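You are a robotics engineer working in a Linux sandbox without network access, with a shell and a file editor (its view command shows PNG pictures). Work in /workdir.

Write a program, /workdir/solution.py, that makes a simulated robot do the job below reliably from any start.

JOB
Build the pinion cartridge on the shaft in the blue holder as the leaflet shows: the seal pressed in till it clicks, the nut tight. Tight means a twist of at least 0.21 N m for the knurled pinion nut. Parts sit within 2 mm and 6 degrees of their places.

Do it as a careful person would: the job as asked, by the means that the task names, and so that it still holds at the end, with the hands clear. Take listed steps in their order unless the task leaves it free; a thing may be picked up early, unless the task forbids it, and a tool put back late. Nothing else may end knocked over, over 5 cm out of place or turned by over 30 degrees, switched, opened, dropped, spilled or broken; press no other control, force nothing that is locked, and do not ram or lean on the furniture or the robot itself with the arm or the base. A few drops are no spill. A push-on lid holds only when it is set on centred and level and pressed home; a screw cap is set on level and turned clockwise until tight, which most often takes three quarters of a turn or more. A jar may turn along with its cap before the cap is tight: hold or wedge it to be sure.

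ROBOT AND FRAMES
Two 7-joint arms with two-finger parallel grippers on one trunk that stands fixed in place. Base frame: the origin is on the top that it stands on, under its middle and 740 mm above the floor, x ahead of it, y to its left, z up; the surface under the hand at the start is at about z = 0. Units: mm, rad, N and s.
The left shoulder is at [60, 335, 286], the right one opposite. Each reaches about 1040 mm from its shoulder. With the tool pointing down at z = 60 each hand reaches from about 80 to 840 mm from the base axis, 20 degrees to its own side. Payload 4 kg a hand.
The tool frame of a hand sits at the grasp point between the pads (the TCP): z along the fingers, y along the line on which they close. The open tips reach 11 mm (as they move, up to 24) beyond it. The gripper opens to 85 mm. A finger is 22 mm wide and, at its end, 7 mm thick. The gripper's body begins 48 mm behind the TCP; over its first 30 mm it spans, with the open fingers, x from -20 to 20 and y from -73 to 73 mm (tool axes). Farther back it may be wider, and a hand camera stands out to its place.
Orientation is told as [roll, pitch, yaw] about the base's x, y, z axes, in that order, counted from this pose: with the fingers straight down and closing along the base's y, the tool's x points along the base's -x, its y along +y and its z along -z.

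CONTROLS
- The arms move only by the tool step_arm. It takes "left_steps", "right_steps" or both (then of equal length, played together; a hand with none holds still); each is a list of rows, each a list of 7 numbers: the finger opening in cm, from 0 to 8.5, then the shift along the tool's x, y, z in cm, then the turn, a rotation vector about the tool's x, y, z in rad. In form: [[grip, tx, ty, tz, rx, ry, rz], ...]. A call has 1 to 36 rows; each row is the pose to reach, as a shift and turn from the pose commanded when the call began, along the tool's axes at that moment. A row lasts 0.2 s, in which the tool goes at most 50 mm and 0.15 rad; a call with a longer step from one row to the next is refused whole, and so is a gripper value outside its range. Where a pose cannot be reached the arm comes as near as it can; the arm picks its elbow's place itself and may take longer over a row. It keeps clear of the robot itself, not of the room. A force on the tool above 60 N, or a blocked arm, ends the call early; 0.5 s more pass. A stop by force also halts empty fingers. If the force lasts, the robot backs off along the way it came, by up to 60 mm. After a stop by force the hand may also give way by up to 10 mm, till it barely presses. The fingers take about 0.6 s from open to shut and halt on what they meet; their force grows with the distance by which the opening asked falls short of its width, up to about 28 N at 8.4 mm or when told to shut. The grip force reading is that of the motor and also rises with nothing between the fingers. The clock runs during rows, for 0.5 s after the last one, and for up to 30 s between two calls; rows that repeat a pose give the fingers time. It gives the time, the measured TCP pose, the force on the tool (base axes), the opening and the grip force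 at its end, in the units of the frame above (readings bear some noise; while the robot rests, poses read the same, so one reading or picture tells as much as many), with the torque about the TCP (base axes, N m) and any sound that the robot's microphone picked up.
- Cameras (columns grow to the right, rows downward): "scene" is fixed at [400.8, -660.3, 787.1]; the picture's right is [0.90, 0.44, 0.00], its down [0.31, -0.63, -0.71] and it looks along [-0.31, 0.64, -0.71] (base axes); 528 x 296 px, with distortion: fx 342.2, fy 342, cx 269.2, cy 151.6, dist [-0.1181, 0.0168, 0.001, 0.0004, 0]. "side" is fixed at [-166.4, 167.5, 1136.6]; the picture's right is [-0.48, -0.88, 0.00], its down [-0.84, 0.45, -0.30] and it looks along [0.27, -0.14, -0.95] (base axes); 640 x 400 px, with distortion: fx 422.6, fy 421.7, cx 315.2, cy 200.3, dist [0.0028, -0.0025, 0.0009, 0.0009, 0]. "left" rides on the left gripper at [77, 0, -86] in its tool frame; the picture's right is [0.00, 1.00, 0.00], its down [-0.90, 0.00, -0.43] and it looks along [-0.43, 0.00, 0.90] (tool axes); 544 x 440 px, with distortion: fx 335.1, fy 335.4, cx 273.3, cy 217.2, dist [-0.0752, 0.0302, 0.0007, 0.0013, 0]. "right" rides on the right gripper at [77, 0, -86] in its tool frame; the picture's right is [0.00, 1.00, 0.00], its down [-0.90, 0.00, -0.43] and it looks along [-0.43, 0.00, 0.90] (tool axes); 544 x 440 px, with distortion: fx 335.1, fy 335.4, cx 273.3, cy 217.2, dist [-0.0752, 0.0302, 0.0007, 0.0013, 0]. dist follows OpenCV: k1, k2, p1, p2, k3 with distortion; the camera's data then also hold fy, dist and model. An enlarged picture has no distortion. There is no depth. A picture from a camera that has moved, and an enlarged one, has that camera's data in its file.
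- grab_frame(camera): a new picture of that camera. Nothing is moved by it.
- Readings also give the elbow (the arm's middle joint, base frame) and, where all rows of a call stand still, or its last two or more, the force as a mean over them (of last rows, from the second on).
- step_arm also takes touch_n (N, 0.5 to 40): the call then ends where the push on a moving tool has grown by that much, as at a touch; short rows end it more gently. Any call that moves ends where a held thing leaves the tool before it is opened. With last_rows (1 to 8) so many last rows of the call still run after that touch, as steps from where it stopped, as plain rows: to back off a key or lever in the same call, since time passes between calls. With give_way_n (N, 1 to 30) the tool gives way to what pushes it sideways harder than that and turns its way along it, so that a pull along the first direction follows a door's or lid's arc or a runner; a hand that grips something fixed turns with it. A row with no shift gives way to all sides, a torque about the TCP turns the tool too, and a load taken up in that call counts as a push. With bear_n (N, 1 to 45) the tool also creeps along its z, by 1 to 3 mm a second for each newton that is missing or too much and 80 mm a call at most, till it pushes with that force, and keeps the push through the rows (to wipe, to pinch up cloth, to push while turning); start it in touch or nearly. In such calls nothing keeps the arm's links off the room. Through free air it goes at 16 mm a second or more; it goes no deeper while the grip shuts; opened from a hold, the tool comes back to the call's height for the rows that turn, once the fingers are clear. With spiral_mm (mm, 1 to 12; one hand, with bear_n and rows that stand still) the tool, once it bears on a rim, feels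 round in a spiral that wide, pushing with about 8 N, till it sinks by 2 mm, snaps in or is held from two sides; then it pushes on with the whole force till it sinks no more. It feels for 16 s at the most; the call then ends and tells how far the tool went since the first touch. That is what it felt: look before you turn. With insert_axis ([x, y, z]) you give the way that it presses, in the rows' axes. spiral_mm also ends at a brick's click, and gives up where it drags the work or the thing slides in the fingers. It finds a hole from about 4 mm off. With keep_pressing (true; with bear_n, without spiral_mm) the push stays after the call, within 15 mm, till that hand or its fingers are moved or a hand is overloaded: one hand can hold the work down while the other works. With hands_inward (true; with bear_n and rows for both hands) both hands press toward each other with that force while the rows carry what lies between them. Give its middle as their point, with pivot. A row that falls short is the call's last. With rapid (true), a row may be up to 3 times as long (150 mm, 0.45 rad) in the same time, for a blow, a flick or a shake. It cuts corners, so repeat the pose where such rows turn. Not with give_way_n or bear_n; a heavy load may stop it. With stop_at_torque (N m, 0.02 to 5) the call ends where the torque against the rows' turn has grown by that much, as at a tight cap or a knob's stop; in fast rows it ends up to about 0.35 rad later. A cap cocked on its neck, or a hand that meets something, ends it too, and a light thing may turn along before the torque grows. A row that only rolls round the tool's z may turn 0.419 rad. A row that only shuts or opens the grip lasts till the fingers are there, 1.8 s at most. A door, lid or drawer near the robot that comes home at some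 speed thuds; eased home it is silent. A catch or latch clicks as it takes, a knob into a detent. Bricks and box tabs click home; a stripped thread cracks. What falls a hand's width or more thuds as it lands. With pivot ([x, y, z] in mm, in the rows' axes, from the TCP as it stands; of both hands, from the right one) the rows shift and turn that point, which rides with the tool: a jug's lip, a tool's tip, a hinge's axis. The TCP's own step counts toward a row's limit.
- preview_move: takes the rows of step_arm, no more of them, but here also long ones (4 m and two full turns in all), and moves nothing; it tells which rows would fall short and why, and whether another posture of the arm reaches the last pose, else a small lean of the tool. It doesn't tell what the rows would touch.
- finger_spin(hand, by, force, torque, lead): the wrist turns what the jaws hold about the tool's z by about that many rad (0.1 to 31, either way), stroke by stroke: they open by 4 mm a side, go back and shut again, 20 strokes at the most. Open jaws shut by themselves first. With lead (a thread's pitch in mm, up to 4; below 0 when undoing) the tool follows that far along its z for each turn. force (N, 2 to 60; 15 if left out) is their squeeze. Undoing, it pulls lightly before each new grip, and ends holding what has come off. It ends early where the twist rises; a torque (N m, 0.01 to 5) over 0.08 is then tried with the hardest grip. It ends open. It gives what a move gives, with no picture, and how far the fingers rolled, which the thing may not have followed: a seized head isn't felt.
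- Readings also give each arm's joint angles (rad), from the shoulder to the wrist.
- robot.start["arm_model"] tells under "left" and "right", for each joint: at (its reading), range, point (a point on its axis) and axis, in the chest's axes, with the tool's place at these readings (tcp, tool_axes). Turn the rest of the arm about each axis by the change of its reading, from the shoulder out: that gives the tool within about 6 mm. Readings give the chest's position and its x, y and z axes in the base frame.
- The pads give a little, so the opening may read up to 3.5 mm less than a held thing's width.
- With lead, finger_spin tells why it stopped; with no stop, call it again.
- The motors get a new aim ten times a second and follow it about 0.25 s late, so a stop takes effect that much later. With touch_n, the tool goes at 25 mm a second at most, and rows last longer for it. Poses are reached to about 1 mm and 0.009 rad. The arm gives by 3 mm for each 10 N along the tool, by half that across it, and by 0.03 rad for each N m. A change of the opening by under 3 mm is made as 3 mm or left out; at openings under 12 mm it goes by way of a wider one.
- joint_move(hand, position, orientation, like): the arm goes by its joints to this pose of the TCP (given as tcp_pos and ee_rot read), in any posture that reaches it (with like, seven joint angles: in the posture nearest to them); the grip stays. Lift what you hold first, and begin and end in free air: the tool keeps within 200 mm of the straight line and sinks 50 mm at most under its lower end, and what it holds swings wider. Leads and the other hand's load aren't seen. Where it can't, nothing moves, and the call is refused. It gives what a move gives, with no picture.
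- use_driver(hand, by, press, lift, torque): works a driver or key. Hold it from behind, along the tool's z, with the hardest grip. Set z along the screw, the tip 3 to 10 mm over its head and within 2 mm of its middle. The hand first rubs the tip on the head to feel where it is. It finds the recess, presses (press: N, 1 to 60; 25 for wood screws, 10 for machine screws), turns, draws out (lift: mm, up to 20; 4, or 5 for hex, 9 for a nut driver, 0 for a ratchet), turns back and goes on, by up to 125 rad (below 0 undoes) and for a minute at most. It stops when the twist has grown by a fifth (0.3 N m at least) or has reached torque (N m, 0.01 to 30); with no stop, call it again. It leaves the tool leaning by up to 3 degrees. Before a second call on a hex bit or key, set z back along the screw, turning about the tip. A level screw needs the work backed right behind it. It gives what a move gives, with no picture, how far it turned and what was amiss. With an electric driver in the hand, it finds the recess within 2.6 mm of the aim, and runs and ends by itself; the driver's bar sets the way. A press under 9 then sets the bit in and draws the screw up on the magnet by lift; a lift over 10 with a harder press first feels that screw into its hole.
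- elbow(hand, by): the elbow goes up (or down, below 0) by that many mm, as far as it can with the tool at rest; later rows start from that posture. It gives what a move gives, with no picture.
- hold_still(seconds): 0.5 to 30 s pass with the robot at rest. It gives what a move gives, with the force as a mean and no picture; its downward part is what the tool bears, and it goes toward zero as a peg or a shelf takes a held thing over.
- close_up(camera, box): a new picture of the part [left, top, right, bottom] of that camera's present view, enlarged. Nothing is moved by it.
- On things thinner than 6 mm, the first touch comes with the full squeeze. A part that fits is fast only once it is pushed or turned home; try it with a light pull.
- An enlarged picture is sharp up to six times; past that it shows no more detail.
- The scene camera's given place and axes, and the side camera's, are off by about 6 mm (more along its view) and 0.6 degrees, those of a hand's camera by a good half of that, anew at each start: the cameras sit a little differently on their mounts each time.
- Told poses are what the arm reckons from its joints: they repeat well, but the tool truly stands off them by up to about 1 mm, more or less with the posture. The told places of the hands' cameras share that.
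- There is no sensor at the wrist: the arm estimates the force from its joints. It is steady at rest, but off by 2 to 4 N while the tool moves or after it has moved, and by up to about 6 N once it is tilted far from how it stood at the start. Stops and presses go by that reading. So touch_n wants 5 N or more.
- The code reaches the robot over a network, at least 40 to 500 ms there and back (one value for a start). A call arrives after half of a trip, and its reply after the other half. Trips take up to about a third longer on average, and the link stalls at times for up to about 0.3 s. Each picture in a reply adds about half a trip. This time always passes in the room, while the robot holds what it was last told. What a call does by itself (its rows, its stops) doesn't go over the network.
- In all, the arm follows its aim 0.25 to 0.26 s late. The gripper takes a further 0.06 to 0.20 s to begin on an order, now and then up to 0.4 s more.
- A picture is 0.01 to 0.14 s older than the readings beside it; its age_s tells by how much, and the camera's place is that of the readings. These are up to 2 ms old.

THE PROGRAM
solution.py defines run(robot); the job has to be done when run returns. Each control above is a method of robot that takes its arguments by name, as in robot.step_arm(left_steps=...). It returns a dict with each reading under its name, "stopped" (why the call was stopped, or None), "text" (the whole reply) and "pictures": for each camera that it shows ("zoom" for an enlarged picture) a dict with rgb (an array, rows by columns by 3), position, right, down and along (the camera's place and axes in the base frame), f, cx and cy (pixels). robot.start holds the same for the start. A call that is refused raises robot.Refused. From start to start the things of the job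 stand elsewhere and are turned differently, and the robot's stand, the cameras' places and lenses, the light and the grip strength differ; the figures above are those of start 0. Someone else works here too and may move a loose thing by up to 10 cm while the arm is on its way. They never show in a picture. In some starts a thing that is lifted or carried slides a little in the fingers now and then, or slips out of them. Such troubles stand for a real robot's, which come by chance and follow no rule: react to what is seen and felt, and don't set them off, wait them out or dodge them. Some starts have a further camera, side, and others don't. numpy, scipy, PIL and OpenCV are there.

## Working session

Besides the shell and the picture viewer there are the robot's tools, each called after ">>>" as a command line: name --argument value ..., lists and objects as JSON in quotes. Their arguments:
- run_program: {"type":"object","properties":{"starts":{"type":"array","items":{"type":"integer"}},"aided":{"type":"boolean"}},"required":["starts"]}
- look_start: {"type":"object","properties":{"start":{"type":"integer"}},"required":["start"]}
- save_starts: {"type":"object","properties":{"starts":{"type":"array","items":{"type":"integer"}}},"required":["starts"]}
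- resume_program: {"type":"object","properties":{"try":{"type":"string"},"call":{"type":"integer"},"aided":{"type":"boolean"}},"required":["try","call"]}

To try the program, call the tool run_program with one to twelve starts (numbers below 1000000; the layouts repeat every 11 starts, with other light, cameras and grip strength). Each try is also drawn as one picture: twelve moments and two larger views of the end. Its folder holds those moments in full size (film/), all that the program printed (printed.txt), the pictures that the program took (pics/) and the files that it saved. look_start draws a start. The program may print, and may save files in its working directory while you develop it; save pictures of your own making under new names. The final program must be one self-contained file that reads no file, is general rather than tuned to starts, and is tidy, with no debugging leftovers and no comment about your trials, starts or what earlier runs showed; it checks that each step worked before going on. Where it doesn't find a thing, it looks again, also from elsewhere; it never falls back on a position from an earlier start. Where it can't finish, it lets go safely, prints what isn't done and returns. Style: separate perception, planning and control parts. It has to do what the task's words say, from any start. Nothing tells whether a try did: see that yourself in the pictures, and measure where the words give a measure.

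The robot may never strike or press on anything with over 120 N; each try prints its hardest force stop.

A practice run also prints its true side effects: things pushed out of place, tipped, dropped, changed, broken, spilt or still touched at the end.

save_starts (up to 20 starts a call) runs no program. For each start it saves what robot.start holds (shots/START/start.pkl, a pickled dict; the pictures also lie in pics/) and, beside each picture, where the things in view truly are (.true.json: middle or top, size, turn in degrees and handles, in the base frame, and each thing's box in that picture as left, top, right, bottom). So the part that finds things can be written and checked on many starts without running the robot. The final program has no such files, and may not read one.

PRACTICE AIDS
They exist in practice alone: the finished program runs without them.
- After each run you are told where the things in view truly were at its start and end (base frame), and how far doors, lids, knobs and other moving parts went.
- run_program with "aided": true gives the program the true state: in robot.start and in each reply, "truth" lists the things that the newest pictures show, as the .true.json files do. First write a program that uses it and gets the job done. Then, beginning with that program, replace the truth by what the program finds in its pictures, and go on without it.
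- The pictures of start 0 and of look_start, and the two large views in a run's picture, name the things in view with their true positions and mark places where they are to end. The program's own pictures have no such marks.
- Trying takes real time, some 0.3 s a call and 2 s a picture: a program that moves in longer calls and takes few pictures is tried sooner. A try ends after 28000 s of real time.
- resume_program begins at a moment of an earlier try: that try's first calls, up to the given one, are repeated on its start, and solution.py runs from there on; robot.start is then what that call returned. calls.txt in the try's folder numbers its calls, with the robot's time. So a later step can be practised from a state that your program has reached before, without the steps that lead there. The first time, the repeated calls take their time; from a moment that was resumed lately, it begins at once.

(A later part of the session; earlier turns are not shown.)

```bash
cd /workdir && ls && wc -l src/*.py && cat src/kin.py src/plan.py
```

```text
base.py
build.py
fake.py
lathe.py
ld.py
m.png
mont.py
mr.py
pics
runs
shots
solution.py
src
start0
t1.py
t10.py
t11.py
t2.py
t3.py
t4.py
t5.py
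t6.py
t7.py
t8.py
t9.py
vt.py
  112 src/control.py
   45 src/dbg.py
  112 src/exp1.py
   56 src/exp2.py
   42 src/exp3.py
  106 src/kin.py
  223 src/plan.py
   73 src/scout.py
  165 src/vision.py
  934 total
import numpy as np
from scipy.spatial.transform import Rotation
HANDS = ('left', 'right')
UP = np.array([0., 0., 1.])
TOOL_DOWN = np.diag([-1., 1., -1.])


def rot(vector):
    return Rotation.from_rotvec(vector).as_matrix()


def rotvec(matrix):
    return Rotation.from_matrix(matrix).as_rotvec()


def from_rpy(angles):
    return Rotation.from_euler('xyz', angles).as_matrix() @ TOOL_DOWN


def to_rpy(axes):
    return Rotation.from_matrix(axes @ TOOL_DOWN.T).as_euler('xyz')


def tool_axes(yaw, lean=0.0):
    """Fingers down, leaning about their closing line; a positive lean lifts the camera's side."""
    return rot([0, 0, yaw]) @ TOOL_DOWN @ rot([0, lean, 0])


def wrap(angle, period=2 * np.pi):
    return (angle + period / 2) % period - period / 2


def unit(vector):
    return vector / np.linalg.norm(vector, axis=-1, keepdims=True)


class Kinematics:
    """One arm as a product of turns about its joint axes; all methods take batches."""

    def __init__(self, model, chest):
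        turn, shift = np.eye(3), np.array(chest, float)
        points, axes = [], []
        for axis, point, reading in zip(model['axis'], model['point'], model['at']):
            axis, point = unit(np.array(axis)), np.array(point)
            points.append(turn @ point + shift)
            axes.append(turn @ axis)
            back = rot(-reading * axis)
            shift, turn = shift + turn @ (point - back @ point), turn @ back
        self.points, self.axes = np.array(points), np.array(axes)
        self.tcp = turn @ model['tcp'] + shift
        self.tool = Rotation.from_matrix(turn @ np.array(model['tool_axes']).T).as_matrix()
        self.low, self.high = np.array(model['range']).T
        self.signs = np.sign(self.axes.sum(1))
        self.cross = np.array([np.cross(np.eye(3), axis) for axis in self.axes])
        self.shoulder = np.append(self.points[0, :2], self.points[1, 2])
        self.upper, self.fore = np.diff(self.points[1::2, 2])
        self.hand = self.tcp[2] - self.points[5, 2]

    def forward(self, q):
        """Joint places (n, 7, 3), joint axes (n, 7, 3), TCP (n, 3) and tool axes (n, 3, 3)."""
        q = np.atleast_2d(q)
        turn, shift = np.tile(np.eye(3), (len(q), 1, 1)), np.zeros((len(q), 3))
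        places, axes = np.empty((2, len(q), 7, 3))
        for j, (point, cross) in enumerate(zip(self.points, self.cross)):
            places[:, j], axes[:, j] = turn @ point + shift, turn @ self.axes[j]
            angle = q[:, j, None, None]
            turn = turn @ (np.eye(3) + np.sin(angle) * cross + (1 - np.cos(angle)) * (cross @ cross))
            shift = places[:, j] - turn @ point
        return places, axes, turn @ self.tcp + shift, turn @ self.tool

    def solve(self, q, tcp, axes, rounds=4):
        """Postures near q for the poses given, and how many mm each one misses by."""
        q = np.array(np.atleast_2d(q))
        for done in range(rounds + 1):
            places, joint_axes, at, turned = self.forward(q)
            twist = np.cross(turned, axes + 0 * turned, axis=1).sum(2) / 2
            error = np.concatenate([tcp - at, 300 * twist], 1)
            if done == rounds:
                return q, np.linalg.norm(error, axis=1)
            jac = np.concatenate([np.cross(joint_axes, at[:, None] - places), 300 * joint_axes], 2)
            gram = jac.transpose(0, 2, 1) @ jac + 25 * np.eye(6)
            q += np.clip((jac @ np.linalg.solve(gram, error[..., None]))[..., 0], -0.4, 0.4)

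    def seeds(self, tcp, axes, swivel, flip_shoulder, flip_wrist):
        """Closed-form postures that leave out the small sideways offsets of the links."""
        reach = tcp - self.hand * axes[:, :, 2] - self.shoulder
        length = np.clip(np.linalg.norm(reach, axis=1), 150, self.upper + self.fore - 0.5)
        along = unit(reach)
        side = unit(np.cross(UP, along))
        out = np.cos(swivel)[:, None] * np.cross(along, side) + np.sin(swivel)[:, None] * side
        lift = np.arccos((self.upper ** 2 + length ** 2 - self.fore ** 2) / (2 * self.upper * length))
        bend = np.arccos((length ** 2 - self.upper ** 2 - self.fore ** 2) / (2 * self.upper * self.fore))
        z = np.cos(lift)[:, None] * along + np.sin(lift)[:, None] * out
        y = np.cross(out, along)
        upper = np.stack([np.cross(y, z), y, z], 2)
        wrist = (upper @ rot(bend[:, None] * [0, 1, 0])).transpose(0, 2, 1) @ axes @ self.tool.T

        def zyz(m, flip):
            sign = 1 - 2 * flip
            return [np.arctan2(sign * m[:, 1, 2], sign * m[:, 0, 2]), sign * np.arccos(np.clip(m[:, 2, 2], -1, 1)),
                    np.arctan2(sign * m[:, 2, 1], -sign * m[:, 2, 0])]
        return np.stack(zyz(upper, flip_shoulder) + [bend] + zyz(wrist, flip_wrist), 1) * self.signs

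    def slack(self, q):
        """Angle left to the nearest joint limit."""
        return np.minimum(q - self.low, self.high - q).min(-1)
from dataclasses import dataclass
from scipy.sparse.csgraph import dijkstra
from kin import *

# Balls (x, y, z, radius) in the tool frame that enclose the wrist, the gripper's body and its cameras.
HAND_BALLS = np.array([
    (0, 0, -310, 52), (0, 0, -265, 46), (0, 0, -220, 45), (0, 0, -175, 45), (0, 0, -135, 42),
    (0, 0, -105, 38), (0, 0, -72, 24), (64, -30, -148, 24), (64, 0, -148, 26), (64, 30, -148, 24),
    (85, 0, -97, 21), (58, 0, -112, 14), (-38, 0, -100, 27)], float)
# The trunk as upright posts (x, y, radius, bottom, top) and its leaning mast as balls.
TRUNK_POSTS = np.array([(0, 0, 52, 0, 65), (0, 0, 34, 0, 104), (44, 0, 30, 76, 104), (-42, 0, 30, 76, 104),
                        (-85, 0, 38, 76, 120)], float)
MAST_BALLS = np.vstack([np.linspace((0, 0, 110, 27), (-161, 0, 715, 30), 20), (-114, 0, 818, 95)])
CAMERA_PLACE = np.array([77., 0., -86.])
CAMERA_PITCH = np.radians(25.5)
PAD_HALF_WIDTH = 11.0
NO_POSTS = np.zeros((0, 5))


def tip_reach(opening):
    """How far the finger tips stand out beyond the TCP at this opening."""
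    return np.interp(opening, [20, 30, 40, 50, 60, 70, 85], [24.1, 23.6, 22.5, 21.0, 19.0, 16.2, 11.0])


def hand_balls(opening, load=None):
    """The hand with its fingers at this opening, and a load (radius, depth below the tips) if any."""
    half, tip = opening / 2, tip_reach(opening)
    finger = np.array([(0, 26 + half / 2, -62, 24), (0, half + 13, tip - 46, 19)] + [
        (x, half + y, tip - z, r) for x, y, z, r in
        ((-5, 5, 20, 9), (5, 5, 20, 9), (-6.5, 3.5, 6, 6), (6.5, 3.5, 6, 6))])
    balls = [HAND_BALLS, finger, finger * [1, -1, 1, 1]]
    if load is not None:
        radius, depth = load
        balls.append([((radius - 8) * np.cos(a), (radius - 8) * np.sin(a), tip + depth - 6, 10)
                      for a in np.arange(10) * np.pi / 5])
    return np.vstack(balls)


def post_gap(points, posts):
    """Distance of points (..., 3) from each upright post."""
    across = np.hypot(points[..., None, 0] - posts[:, 0], points[..., None, 1] - posts[:, 1]) - posts[:, 2]
    along = np.maximum(posts[:, 3] - points[..., None, 2], points[..., None, 2] - posts[:, 4])
    return np.hypot(np.maximum(across, 0), np.maximum(along, 0)) + np.minimum(np.maximum(across, along), 0)


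def ball_gap(points, balls):
    square = (points ** 2).sum(-1)[..., None] - 2 * points @ balls[:, :3].T + (balls[:, :3] ** 2).sum(1)
    return np.sqrt(np.maximum(square, 0)) - balls[:, 3]


@dataclass
class Stance:
    """A way for one hand to do something: the tool's place and axes and the arm's posture at each waypoint."""
    hand: str
    yaw: float
    lean: float
    points: np.ndarray
    turns: np.ndarray
    postures: np.ndarray
    cost: float


class Planner:
    """Chooses postures and joint paths that keep clear of the robot, the work and the room."""

    def __init__(self, start):
        self.arms = {h: Kinematics(start['arm_model'][h], start['chest position']) for h in HANDS}
        self.posture = {h: np.array(start[h + '_joint angles']) for h in HANDS}
        self.fixed_posts = np.vstack([TRUNK_POSTS] + [(*k.shoulder[:2], 48, 0, 290) for k in self.arms.values()])
        self.random = np.random.default_rng(0)
        self.things = NO_POSTS
        self.tower = NO_POSTS
        self.strip = np.array([0., 300.])
        self.room = np.array([[-60., -450.], [480., 450.]])
        for hand in HANDS:
            centres, radii = self.balls(hand, self.posture[hand], hand_balls(85))
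            self.allow(centres[0, :, :2] - radii[:, None] - 30)
            self.allow(centres[0, :, :2] + radii[:, None] + 30)

    def allow(self, points):
        """Widen the floor area within which the arms may move."""
        points = np.vstack([self.room, points])
        self.room = np.array([points.min(0), points.max(0)])

    def balls(self, hand, q, shape):
        places, _, tcp, axes = self.arms[hand].forward(q)
        share = np.linspace(0, 1, 7)[:, None]
        upper = places[:, 1, None] + share * (places[:, 3] - places[:, 1])[:, None]
        fore = places[:, 3, None] + share[1:-1] * (places[:, 5] - places[:, 3])[:, None]
        tool = tcp[:, None] + shape[:, :3] @ axes.transpose(0, 2, 1)
        radii = np.concatenate([[56, 52, 47, 47, 47, 47, 56, 50, 45, 45, 45, 48], shape[:, 3]])
        return np.concatenate([upper, fore, tool], 1), radii

    def body(self, hand, q):
        centres, radii = self.balls(hand, q, hand_balls(85))
        return np.column_stack([centres.reshape(-1, 3), np.tile(radii, len(centres))])

    def gap(self, hand, q, shape, posts, others=None, table=False):
        """Least clearance of each posture; others are further balls, such as the other arm."""
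        centres, radii = self.balls(hand, q, shape)
        other = self.arms[HANDS[hand == 'left']]
        balls = np.vstack([MAST_BALLS, (*other.shoulder, 58)] + ([] if others is None else [others]))
        gaps = np.minimum(ball_gap(centres, balls).min(-1), (self.room[1] - centres[..., :2]).min(-1))
        gaps = np.minimum(gaps, (centres[..., :2] - self.room[0]).min(-1))
        # The leaflet's stand may rise beyond the parts, on either side of the bench.
        beyond = np.maximum(centres[..., 0] - self.strip[1], self.strip[0] - centres[..., 0])
        gaps = np.minimum(gaps, np.maximum(0.45 * centres[..., 2] - 0.89 * beyond, centres[..., 2] - 270))
        low = slice(7, None)
        gaps[:, low] = np.minimum(gaps[:, low], post_gap(centres[:, low], np.vstack([self.fixed_posts, posts])).min(-1))
        own = np.linalg.norm(centres[:, 12:, None] - centres[:, None, :5], axis=-1) - radii[:5]
        gaps[:, 12:] = np.minimum(gaps[:, 12:], own.min(-1))
        if table:
            gaps = np.minimum(gaps, centres[..., 2])
        return (gaps - radii).min(1)

    def sees(self, eyes, targets, posts):
        """Whether the lines from the eyes to the targets pass the robot's fixed parts and these posts."""
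        line = eyes[:, None] + np.linspace(0, 1, 25)[:, None] * (targets - eyes)[:, None]
        return np.minimum(post_gap(line, np.vstack([self.fixed_posts, posts])).min((1, 2)),
                          ball_gap(line, MAST_BALLS).min((1, 2)))

    def stances(self, hand, yaws, leans, waypoints, shape, posts, penalty=None):
        """Workable stances, cheapest first; waypoints(axes, leans) gives the TCP's places and the tool's axes."""
        kin = self.arms[hand]
        yaws, leans = (a.ravel() for a in np.meshgrid(yaws, leans))
        axes = rot(yaws[:, None] * UP) @ TOOL_DOWN @ rot(leans[:, None] * [0, 1, 0])
        points, turns = waypoints(axes[:, None], leans[:, None])
        turns = np.broadcast_to(turns, points.shape + (3,))
        extra = np.zeros(len(yaws)) if penalty is None else penalty(points, turns, yaws, leans)
        pick, swivel, shoulder, wrist = (a.ravel() for a in np.meshgrid(
            np.flatnonzero(extra < 100), np.radians([0, -20, 20, -45, 45]), [0, 1], [0, 1]))
        reach = np.linalg.norm(points - kin.hand * turns[..., 2] - kin.shoulder, axis=-1)
        within = ((reach > 235) & (reach < kin.upper + kin.fore + 5)).all(1)[pick]
        if not within.any():
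            return []
        pick, swivel = pick[within], swivel[within]
        q = kin.seeds(points[pick, 0], turns[pick, 0], swivel, shoulder[within], wrist[within])
        keep = kin.slack(q) > -0.03
        pick, q, cost = pick[keep], q[keep, None], (extra[pick] + 1.2 * np.abs(swivel))[keep]
        gap = np.full(len(pick), np.inf)
        for k in range(points.shape[1]):
            if not len(pick):
                return []
            step, miss = kin.solve(q[:, -1], points[pick, k], turns[pick, k], 6)
            gap = np.minimum(gap, self.gap(hand, step, shape, posts))
            keep = (miss < 0.5) & (kin.slack(step) > 0.03) & (step[:, 3] > 0.25) & (gap > 2)
            q = np.concatenate([q, step[:, None]], 1)[keep]
            pick, cost, gap = pick[keep], cost[keep], gap[keep]
        q = q[:, 1:]
        cost = (cost + 8 * np.maximum(0.25 - kin.slack(q).min(1), 0) + 4 * np.maximum(0.7 - q[:, :, 3].min(1), 0)
                + 3 * np.maximum(1 - gap / 20, 0) ** 2 + 2 * np.maximum(0.25 - np.abs(q[:, :, 1::4]).min((1, 2)), 0)
                + 0.7 * (q[:, 0, 1] < 0) + 0.7 * (q[:, 0, 5] < 0))
        return [Stance(hand, yaws[pick[i]], leans[pick[i]], points[pick[i]], turns[pick[i]], q[i], cost[i])
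                for i in np.argsort(cost)]

    @staticmethod
    def travel(a, b):
        change = np.abs(np.asarray(a) - b)
        return 0.3 * change.max(-1) + 0.15 * change.sum(-1)

    def route(self, hand, goal, shape, posts):
        """Postures whose straight joins lead clear from the present posture to the goal, or None."""
        kin, start = self.arms[hand], self.posture[hand]
        idle = HANDS[hand == 'left']
        others = self.body(idle, self.posture[idle])

        def gap(q):
            return self.gap(hand, q, shape, posts, others, table=True)
        ends = np.array([start, goal])
        end_gaps = gap(ends)

        def passes(a, b, margin):
            line = np.linspace(a, b, int(np.abs(a - b).max() / 0.04) + 2)
            away = np.abs(line[:, None] - ends).max(-1)
            return (gap(line) >= np.minimum(margin, (end_gaps - 3 + 60 * away).min(1))).all()
        _, _, tcp, axes = kin.forward(ends)
        raised = np.vstack([kin.solve(ends, tcp + rise * UP, axes, 6)[0] for rise in (50, 110, 200)])
        for margin, count in ((25, 0), (25, 150), (12, 500)):
            drawn = start + self.random.random((count, 1)) * (goal - start)
            drawn += self.random.normal(0, 1, (count, 7)) * self.random.uniform(0.1, 0.7, (count, 1))
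            nodes = np.vstack([raised, drawn])
            nodes = np.vstack([ends, nodes[(kin.slack(nodes) > 0.06) & (nodes[:, 3] > 0.25) & (gap(nodes) > margin)]])
            lengths, checked = self.travel(nodes[:, None], nodes) + 0.2, set()
            for _ in range(400):
                total, before = dijkstra(lengths, indices=0, return_predecessors=True)
                if np.isinf(total[1]):
                    break
                chain = [1]
                while chain[0]:
                    chain.insert(0, before[chain[0]])
                for a, b in zip(chain, chain[1:]):
                    if (a, b) not in checked and not passes(nodes[a], nodes[b], margin):
                        lengths[a, b] = lengths[b, a] = np.inf
                        break
                    checked.add((a, b))
                else:
                    return self.split(hand, nodes[chain])
        return None

    def split(self, hand, nodes):
        """Cut the joins until the tool stays near the straight line between the ends of each."""
        legs = []
        for a, b in zip(nodes, nodes[1:]):
            tcp = self.arms[hand].forward(np.linspace(a, b, 11))[2]
            bulge = np.linalg.norm(tcp - np.linspace(tcp[0], tcp[-1], 11), axis=1).max()
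            direct = bulge < 140 and tcp[:, 2].min() > min(tcp[0, 2], tcp[-1, 2]) - 30
            legs += [b] if direct else self.split(hand, [a, (a + b) / 2, b])
        return legs

    def rests(self, hand, busy):
        """Resting postures of a hand that leave room for the other arm's postures, best first."""
        kin = self.arms[hand]
        others = self.body(HANDS[hand == 'left'], busy)
        shapes = ((0.15, 1.65, 1.34), (-0.1, 1.45, 1.79), (0.35, 1.3, 1.49), (-0.15, 0.9, 1.9), (0.15, 0.4, 0.5))
        now = self.posture[hand]
        q = np.array([now] + [(turn, a, 0, b, 0, c, np.clip(now[6], -2.6, 2.6))
                              for turn in np.radians(np.arange(-160, 161, 20)) for a, b, c in shapes])
        centres, radii = self.balls(hand, q, hand_balls(85))
        apart = (ball_gap(centres[:, 2:], others).min(-1) - radii[2:]).min(1)
        clear = self.gap(hand, q, hand_balls(85), np.vstack([self.things, self.tower]), table=True)
        clear[0] = np.inf
        cost = self.travel(q, now) + 6 * np.maximum(1 - apart / 110, 0) ** 2 + 0.5 * (np.arange(len(q)) > 0)
        return [q[i] for i in np.argsort(cost) if apart[i] > 12 and clear[i] > 20]
```

```bash
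cd /workdir && cat src/control.py src/vision.py src/scout.py src/dbg.py
```

```text
from plan import *


class Trouble(Exception):
    """A step did not work out; the caller may try it another way."""


class Arm:
    """Moves one hand in the base frame and keeps its latest readings."""

    def __init__(self, robot, planner, hand):
        self.robot, self.planner, self.hand = robot, planner, hand
        self.reading = robot.start
        self.aim, self.aim_axes = self.tcp, self.axes
        self.opening = min(self.width, 85.0)
        self.load = None

    @property
    def tcp(self):
        return np.array(self.reading[self.hand + '_tcp_pos'], float)

    @property
    def axes(self):
        return from_rpy(self.reading[self.hand + '_ee_rot'])

    @property
    def width(self):
        return self.reading[self.hand + '_gripper_width']

    @property
    def force(self):
        return np.array(self.reading[self.hand + '_ft_force'], float)

    @property
    def moment(self):
        return np.array(self.reading[self.hand + '_moment'], float)

    def call(self, control, **arguments):
        try:
            self.reading = getattr(self.robot, control)(**arguments)
        except self.robot.Refused as refusal:
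            raise Trouble(f'{control} was refused: {refusal}') from None
        for hand in HANDS:
            self.planner.posture[hand] = np.array(self.reading[hand + '_joint angles'])
        return self.reading['stopped']

    def rows(self, poses):
        back = self.aim_axes.T
        return [[float(v) for v in (self.opening / 10, *(back @ (tcp - self.aim) / 10), *rotvec(back @ axes))]
                for tcp, axes in poses]

    def follow(self, poses, **options):
        """Run through the poses, one a row; returns why it stopped early, or None."""
        stopped = self.call('step_arm', **{self.hand + '_steps': self.rows(poses)}, **options)
        if stopped or 'bear_n' in options or np.linalg.norm(self.tcp - poses[-1][0]) > 3:
            line = poses[-1][0] - self.aim
            line = unit(line) if np.linalg.norm(line) > 0.5 else UP
            reached = self.aim + line * (line @ (self.tcp - self.aim))
            self.aim = reached if np.linalg.norm(reached - self.tcp) < 1.5 else self.tcp
            if np.linalg.norm(rotvec(self.aim_axes.T @ self.axes)) > 0.015:
                self.aim_axes = self.axes
        else:
            self.aim, self.aim_axes = poses[-1]
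        return stopped

    def line(self, tcp, axes=None, speed=150.0, spin=0.6):
        """Poses along the straight line to a pose, at speed mm/s and spin rad/s."""
        turn = np.zeros(3) if axes is None else rotvec(axes @ self.aim_axes.T)
        count = max(np.linalg.norm(tcp - self.aim) / speed, np.linalg.norm(turn) / spin) / 0.2
        count = int(np.clip(np.ceil(count), 1, 36))
        return [(self.aim + (tcp - self.aim) * k / count, rot(turn * k / count) @ self.aim_axes)
                for k in range(1, count + 1)]

    def move(self, tcp, axes=None, speed=150.0, spin=0.6):
        """A straight move through free air."""
        stopped = self.follow(self.line(tcp, axes, speed, spin))
        if stopped or np.linalg.norm(self.tcp - tcp) > 6:
            raise Trouble(f'the {self.hand} hand did not get to its aim: {stopped}')

    def rise(self, height, speed=120.0):
        """Go straight up to this height, or as far as the arm can."""
        if height > self.aim[2] + 1:
            self.follow(self.line(np.append(self.aim[:2], height), speed=speed))

    def feel(self, tcp, speed=12.0, push=6.0):
        """Go slowly toward a point; returns whether something was touched on the way."""
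        return self.follow(self.line(tcp, speed=speed), touch_n=push) is not None

    def grip(self, opening):
        self.opening = float(np.clip(opening, 0, 85))
        self.follow([(self.aim, self.aim_axes)] * 2)

    def swing(self, posture):
        """Go by the joints to this posture."""
        _, _, tcp, axes = self.planner.arms[self.hand].forward(posture)
        stopped = self.call('joint_move', hand=self.hand, position=tcp[0].tolist(),
                            orientation=to_rpy(axes[0]).tolist(), like=posture.tolist())
        self.aim, self.aim_axes = (self.tcp, self.axes) if stopped else (tcp[0], axes[0])
        if stopped or np.linalg.norm(self.tcp - tcp[0]) > 6:
            raise Trouble(f'the {self.hand} arm was stopped on its way: {stopped}')

    def travel(self, posture):
        """Find a clear way to the posture and take it."""
        planner, trouble = self.planner, Trouble(f'no clear way for the {self.hand} arm')
        if np.abs(posture - planner.posture[self.hand]).max() < 0.004:
            return
        legs = planner.route(self.hand, posture, hand_balls(self.width, self.load),
                             np.vstack([planner.things, planner.tower]))
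        if legs is None:
            raise trouble
        for leg in legs:
            self.swing(leg)
import cv2
from plan import *

CAMERA_AXES = rot([0, -CAMERA_PITCH, 0]) @ np.array([[0., -1., 0.], [1., 0., 0.], [0., 0., 1.]])


def camera_pose(tcp, axes, mount):
    """Place and axes (right, down, along) of a hand's camera; mount holds its small shift and turn in the tool."""
    return tcp + axes @ (CAMERA_PLACE + mount[:3]), axes @ rot(mount[3:]) @ CAMERA_AXES


def circle(count):
    angles = (np.arange(count) + 0.5) * 2 * np.pi / count
    return np.stack([np.cos(angles), np.sin(angles), np.zeros(count)], 1)


def tilted(tilt):
    return rot([tilt[0], tilt[1], 0])


@dataclass
class Sighting:
    """A turned part as fitted to a picture: the middle of its foot, its tilt and how well its edges match."""
    foot: np.ndarray
    tilt: np.ndarray
    match: float
    ring_match: np.ndarray


class View:
    """A picture together with the pose of its camera in the base frame."""

    def __init__(self, picture, pose=None):
        self.lens = {key: picture.get(key) for key in ('f', 'fy', 'cx', 'cy', 'dist')}
        self.eye, self.axes = pose or (np.array(picture['position'], float),
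                                       np.column_stack([picture[key] for key in ('right', 'down', 'along')]))
        self.rgb = np.asarray(picture['rgb'], np.float32)
        # The square root evens out the contrast of dark and bright parts.
        self.tone = np.sqrt((self.rgb + 6) / (np.percentile(self.rgb, 75) + 6)).astype(np.float32)

    def project(self, points):
        x, y, z = np.moveaxis((points - self.eye) @ self.axes, -1, 0)
        z = np.maximum(z, 0.4 * np.hypot(x, y) + 1e-6)
        x, y, lens = x / z, y / z, self.lens
        if lens['dist'] is not None:
            k1, k2, p1, p2, k3 = lens['dist']
            rr = x * x + y * y
            radial = 1 + rr * (k1 + rr * (k2 + rr * k3))
            x, y = (x * radial + 2 * p1 * x * y + p2 * (rr + 2 * x * x),
                    y * radial + p1 * (rr + 2 * y * y) + 2 * p2 * x * y)
        return np.stack([lens['f'] * x + lens['cx'], (lens['fy'] or lens['f']) * y + lens['cy']], -1)

    def inside(self, pixels, border=2):
        return ((pixels >= border) & (pixels < np.array(self.rgb.shape[1::-1]) - 1 - border)).all(-1)

    def scale(self, point):
        """Pixels to the mm at this point."""
        return self.lens['f'] / max((point - self.eye) @ self.axes[:, 2], 1.0)

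    @staticmethod
    def sample(image, pixels):
        pixels = pixels.astype(np.float32)
        flat = pixels.reshape(-1, pixels.shape[-2], 2)
        values = cv2.remap(image, flat, None, cv2.INTER_LINEAR, borderMode=cv2.BORDER_REPLICATE)
        return values.reshape(pixels.shape[:-1] + image.shape[2:])

    def plan(self, middle, half, pitch, image):
        """The picture laid onto a level square about middle; rows run along y, columns along x."""
        steps = np.arange(-round(half / pitch), round(half / pitch) + 1) * pitch
        pixels = self.project(middle + np.stack([*np.meshgrid(steps, steps), np.zeros((len(steps),) * 2)], -1))
        blur = 0.45 * max(self.scale(middle) * pitch, 1.2)
        return self.sample(cv2.GaussianBlur(image, (0, 0), blur), pixels), self.inside(pixels), steps


class RingSearch:
    """Scores every place on a level square by how well a part's circular edges fit the picture there."""

    def __init__(self, view, middle, half, pitch):
        self.view, self.middle, self.pitch, self.cache = view, middle, pitch, {}
        plan, seen, self.steps = view.plan(middle, half, pitch, view.tone)
        gx, gy = (cv2.Sobel(plan, cv2.CV_32F, dx, 1 - dx) / 8 for dx in (1, 0))
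        xx, yy, xy = (gx * gx).mean(2), (gy * gy).mean(2), (gx * gy).mean(2)
        weight = cv2.erode(seen.astype(np.float32), None) / (xx + yy + 0.02 ** 2)
        self.fields = (xx - yy) * weight, 2 * xy * weight

    def ring(self, radius):
        key = round(radius / self.pitch, 1)
        if key not in self.cache:
            y, x = np.mgrid[(slice(-int(key) - 2, int(key) + 3),) * 2]
            band = np.maximum(1 - np.abs(np.hypot(x, y) - key), 0)
            angle = 2 * np.arctan2(y, x)
            self.cache[key] = sum(
                cv2.filter2D(field, -1, (wave * band / band.sum()).astype(np.float32), borderType=cv2.BORDER_CONSTANT)
                for field, wave in zip(self.fields, (np.cos(angle), np.sin(angle))))
        return self.cache[key]

    def score(self, rings, height):
        """The score map for a part whose foot stands at this height."""
        eye, total = self.view.eye, 0
        nadir = (eye[:2] - self.middle[:2] - self.steps[0]) / self.pitch
        for radius, z in rings:
            grow = (eye[2] - self.middle[2]) / max(eye[2] - height - z, 20)
            warp = np.column_stack([grow * np.eye(2), nadir * (1 - grow)])
            total = total + cv2.warpAffine(self.ring(radius * grow), warp, self.fields[0].shape,
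                                           flags=cv2.INTER_LINEAR | cv2.WARP_INVERSE_MAP)
        return total / len(rings)

    def peaks(self, rings, height, count=1, within=np.inf):
        """The best places for the part's foot, each with its score."""
        score = self.score(rings, height)
        near = np.hypot(*np.meshgrid(self.steps, self.steps)) <= within
        rows, columns = np.nonzero((score >= cv2.dilate(score * near, np.ones((7, 7)))) & near)
        return [(score[rows[i], columns[i]], np.array([self.middle[0] + self.steps[columns[i]],
                                                       self.middle[1] + self.steps[rows[i]], height]))
                for i in np.argsort(-score[rows, columns])[:count]]


def fit_rings(view, rings, foot, tilt=(0, 0), rise=2.0, sway=0.001):
    """Refine a part's pose on its circular edges; rise (mm) and sway (rad) tell how far height and tilt are in doubt."""
    rings = np.asarray(rings, float)
    shape = rings[:, :1, None] * circle(72) + rings[:, 1:, None] * UP
    pivot = rings[:, 1].mean() * UP
    scale = view.scale(foot + pivot)
    image = cv2.GaussianBlur(view.tone, (0, 0), 0.7 if scale < 3 else 1.0)
    first = np.array([*(foot + tilted(tilt) @ pivot), *tilt], float)
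    state, prior = first.copy(), np.diag(1 / np.array([50, 50, rise, sway, sway]) ** 2)
    snug = max(0.2 * scale, 0.6)

    def pixels_at(s):
        return view.project((shape - pivot) @ tilted(s[3:]).T + s[:3])
    for window in snug * np.array([3.5, 2.5, 2, 1.5, 1.2, 1.2]):
        pixels = pixels_at(state)
        along = unit(np.roll(pixels, -1, 1) - np.roll(pixels, 1, 1) + 1e-9)
        normal = along[..., ::-1] * [1, -1]
        offsets = np.arange(-np.ceil(4 * window) - 2, np.ceil(4 * window) + 3) / 2
        lines = pixels[..., None, :] + offsets[:, None] * normal[..., None, :]
        sides = [view.sample(image, lines + side * along[..., None, :]) for side in (-1, 0, 1)]
        profile = sum(sides) / 3
        across = np.sqrt(((profile[..., 2:, :] - profile[..., :-2, :]) ** 2).mean(-1))
        skew = np.sqrt(((sides[2] - sides[0])[..., 1:-1, :] ** 2).mean(-1)) / 2
        before, here, after = across[..., :-2], across[..., 1:-1], across[..., 2:]
        crest = (here >= before) & (here > after) & (skew[..., 1:-1] < 0.5 * here)
        shift = offsets[2:-2] + 0.25 * (before - after) / np.minimum(before - 2 * here + after, -1e-9)
        merit = crest * here ** 2 / (here ** 2 + 0.012 ** 2) * view.inside(pixels)[..., None]
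        best = (merit * np.sqrt(here) / (1 + (shift / window) ** 4)).argmax(-1)[..., None]
        miss, merit = (np.take_along_axis(a, best, -1)[..., 0] for a in (shift, merit))
        miss = np.where(merit > 0, miss, 0)
        steps = np.diag([0.1, 0.1, 0.1, 0.002, 0.002])
        jac = np.stack([((pixels_at(state + s) - pixels) * normal).sum(-1).ravel() / s.sum() for s in steps], 1)
        weight = (merit / (1 + (miss / window) ** 2) ** 2).ravel() / (3 * snug ** 2)
        state += np.linalg.solve(jac.T * weight @ jac + prior, jac.T @ (weight * miss.ravel()) + prior @ (first - state))
    match = (merit * (np.abs(miss) < 1.5 * snug)).mean(1)
    return Sighting(state[:3] - tilted(state[3:]) @ pivot, state[3:], match.mean(), match)


def locate(view, rings, near, within, heights=(0,), **doubt):
    """The best fit of a part whose foot is within this distance of near, at one of these heights above it."""
    rings = np.asarray(rings, float)
    middle = near + rings[:, 1].max() * UP
    pitch = max(1 / view.scale(middle), 0.35, within / 150)
    search = RingSearch(view, middle, within + 1.2 * rings[:, 0].max() + 0.5 * np.ptp(rings[:, 1]) + 3, pitch)
    peaks = [peak for height in heights for peak in search.peaks(rings, near[2] + height, 2, within + np.ptp(heights))]
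    peaks.sort(key=lambda peak: -peak[0])
    fits = [fit_rings(view, rings, foot, **doubt) for _, foot in peaks[:3]]
    return max(fits, key=lambda fit: fit.match, default=Sighting(near, np.zeros(2), 0.0, np.zeros(len(rings))))
from scipy.optimize import least_squares
from control import *
from vision import *

SHAFT_TOP = 132.0
TIP_RINGS = [(5.6, 0.0)]
ALL_YAWS = np.radians(np.arange(-180, 180, 15))


def fit_mount(shots):
    """The camera's shift and turn on its mount, from (tcp, axes, seen) shots of the shaft's tip."""
    def misses(x):
        rows = []
        for tcp, axes, seen in shots:
            eye, camera = camera_pose(tcp, axes, x[:6])
            rows.append(((x[6:] - eye) @ camera - seen) / [0.2, 0.2, 0.5])
        return np.concatenate(rows + [x[:3] / 4, x[3:6] / 0.006, [(x[8] - SHAFT_TOP) / 0.2]])
    eye, camera = camera_pose(*shots[0][:2], np.zeros(6))
    found = least_squares(misses, [0] * 6 + list(eye + camera @ shots[0][2]), x_scale='jac')
    return found.x[:6], found.x[6:], np.abs(found.fun[:-7]).max()


class Scout:
    """Takes the hand cameras to where they are needed."""

    def __init__(self, robot, planner, arms):
        self.robot, self.planner, self.arms = robot, planner, arms
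        self.mounts = {}

    def look(self, arm, point=None, radius=None):
        """A picture from the resting hand; enlarged about a point if one is given."""
        arm.call('hold_still', seconds=0.5)
        pose = camera_pose(arm.tcp, arm.axes, self.mounts.get(arm.hand, np.zeros(6)))
        if point is None:
            return View(self.robot.grab_frame(camera=arm.hand)['pictures'][arm.hand], pose)
        whole = View(self.robot.start['pictures'][arm.hand], pose)
        size = np.array(whole.rgb.shape[1::-1])
        half = size / 2 * np.clip(2 * radius * whole.scale(point) / size[1], 1 / 6, 0.99)
        middle = np.clip(whole.project(point), half, size - half)
        box = [int(round(v)) for v in (*(middle - half), *(middle + half))]
        return View(self.robot.close_up(camera=arm.hand, box=box)['pictures']['zoom'], pose)

    def calibration_stances(self, hand, tip, roll):
        rolls = np.array([0, roll, 0, -roll, 0, 0, 0])[:, None] * UP
        sights = np.array([(10, 0, 62)] * 4 + [(10, 35, 62), (10, -35, 62), (-10, 0, 125)], float)

        def waypoints(axes, leans):
            turns = axes @ rot(rolls)
            return tip - (turns @ sights[..., None])[..., 0], turns
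        posts = np.vstack([self.planner.things, self.planner.tower])
        return self.planner.stances(hand, ALL_YAWS, np.radians([0, 10, 20, 30, 40]), waypoints, hand_balls(85), posts)

    def calibrate(self, arm, tip):
        """Learn how the hand's camera sits, from several views of the shaft's tip; returns the tip's place."""
        planner = self.planner
        stances = self.calibration_stances(arm.hand, tip, 0.55) or self.calibration_stances(arm.hand, tip, 0.3)
        stance = min(stances, key=lambda s: s.cost + 0.3 * planner.travel(s.postures[0], planner.posture[arm.hand]))
        arm.grip(85)
        arm.travel(stance.postures[0])
        shots = []
        for k, (tcp, axes) in enumerate(zip(stance.points, stance.turns)):
            arm.move(tcp, axes)
            if k == 2:
                continue
            view = self.look(arm, tip, 18 if k else 30)
            seen = locate(view, TIP_RINGS, tip, 8 if k else 16, (-5, 0, 5), rise=10)
            if seen.match > 0.7:
                tip = seen.foot
                shots.append((arm.tcp, arm.axes, (seen.foot - view.eye) @ view.axes))
        mount, tip, miss = fit_mount(shots)
        log('mount', arm.hand, len(shots), mount[:3], 1000 * mount[3:], tip, miss)
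        self.mounts[arm.hand] = mount
        return tip
import pickle
import time
import re
from control import *
LOG = open('log.txt', 'a', buffering=1)


def log(*a):
    print(*[np.round(x, 2).tolist() if isinstance(x, np.ndarray) else (round(float(x), 3) if isinstance(x, (float, np.floating)) else x) for x in a], file=LOG)


class Spy:
    """Logs every call."""
    def __init__(self, robot):
        self.r, self.start, self.Refused, self.truth, self.n, self.last = robot, robot.start, robot.Refused, {}, 0, robot.start
        self.note(robot.start)
        self.tag = ''

    def note(self, r):
        for t in r.get('truth') or []:
            self.truth[t['name']] = t

    def __getattr__(self, name):
        def f(**k):
            self.n += 1
            try:
                r = getattr(self.r, name)(**k)
            except self.Refused as e:
                log(self.n, name, 'REFUSED', e)
                raise
            self.note(r)
            if 'left_tcp_pos' in r:
                self.last = r
                h = k.get('hand') or ('left' if 'left_steps' in k else 'right')
                o = {a: b for a, b in k.items() if not a.endswith('_steps') and a not in ('hand', 'position', 'orientation', 'like')}
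                snd = [l for l in r['text'].split('\n') if not re.match(r'(left|right|time_s|chest|truth)', l)]
                log('  ', self.n, name, h, o or '', 't', r['time_s'], r[h + '_tcp_pos'], r[h + '_ee_rot'], 'F', r[h + '_ft_force'], 'M', r[h + '_moment'], 'w', r[h + '_gripper_width'], r[h + '_grip_force'], ' | '.join(snd)[:400])
            else:
                for cam, p in r.get('pictures', {}).items():
                    p = dict(p, tag=self.tag, camera=k['camera'], truth=r.get('truth'), reading={a: b for a, b in self.last.items() if a.startswith(('left', 'right', 'time'))})
                    p['rgb'] = None
                    pickle.dump(p, open(f'v{self.n:03d}.pkl', 'wb'))
                    log('  ', self.n, name, k, self.tag)
            return r
        return f
```

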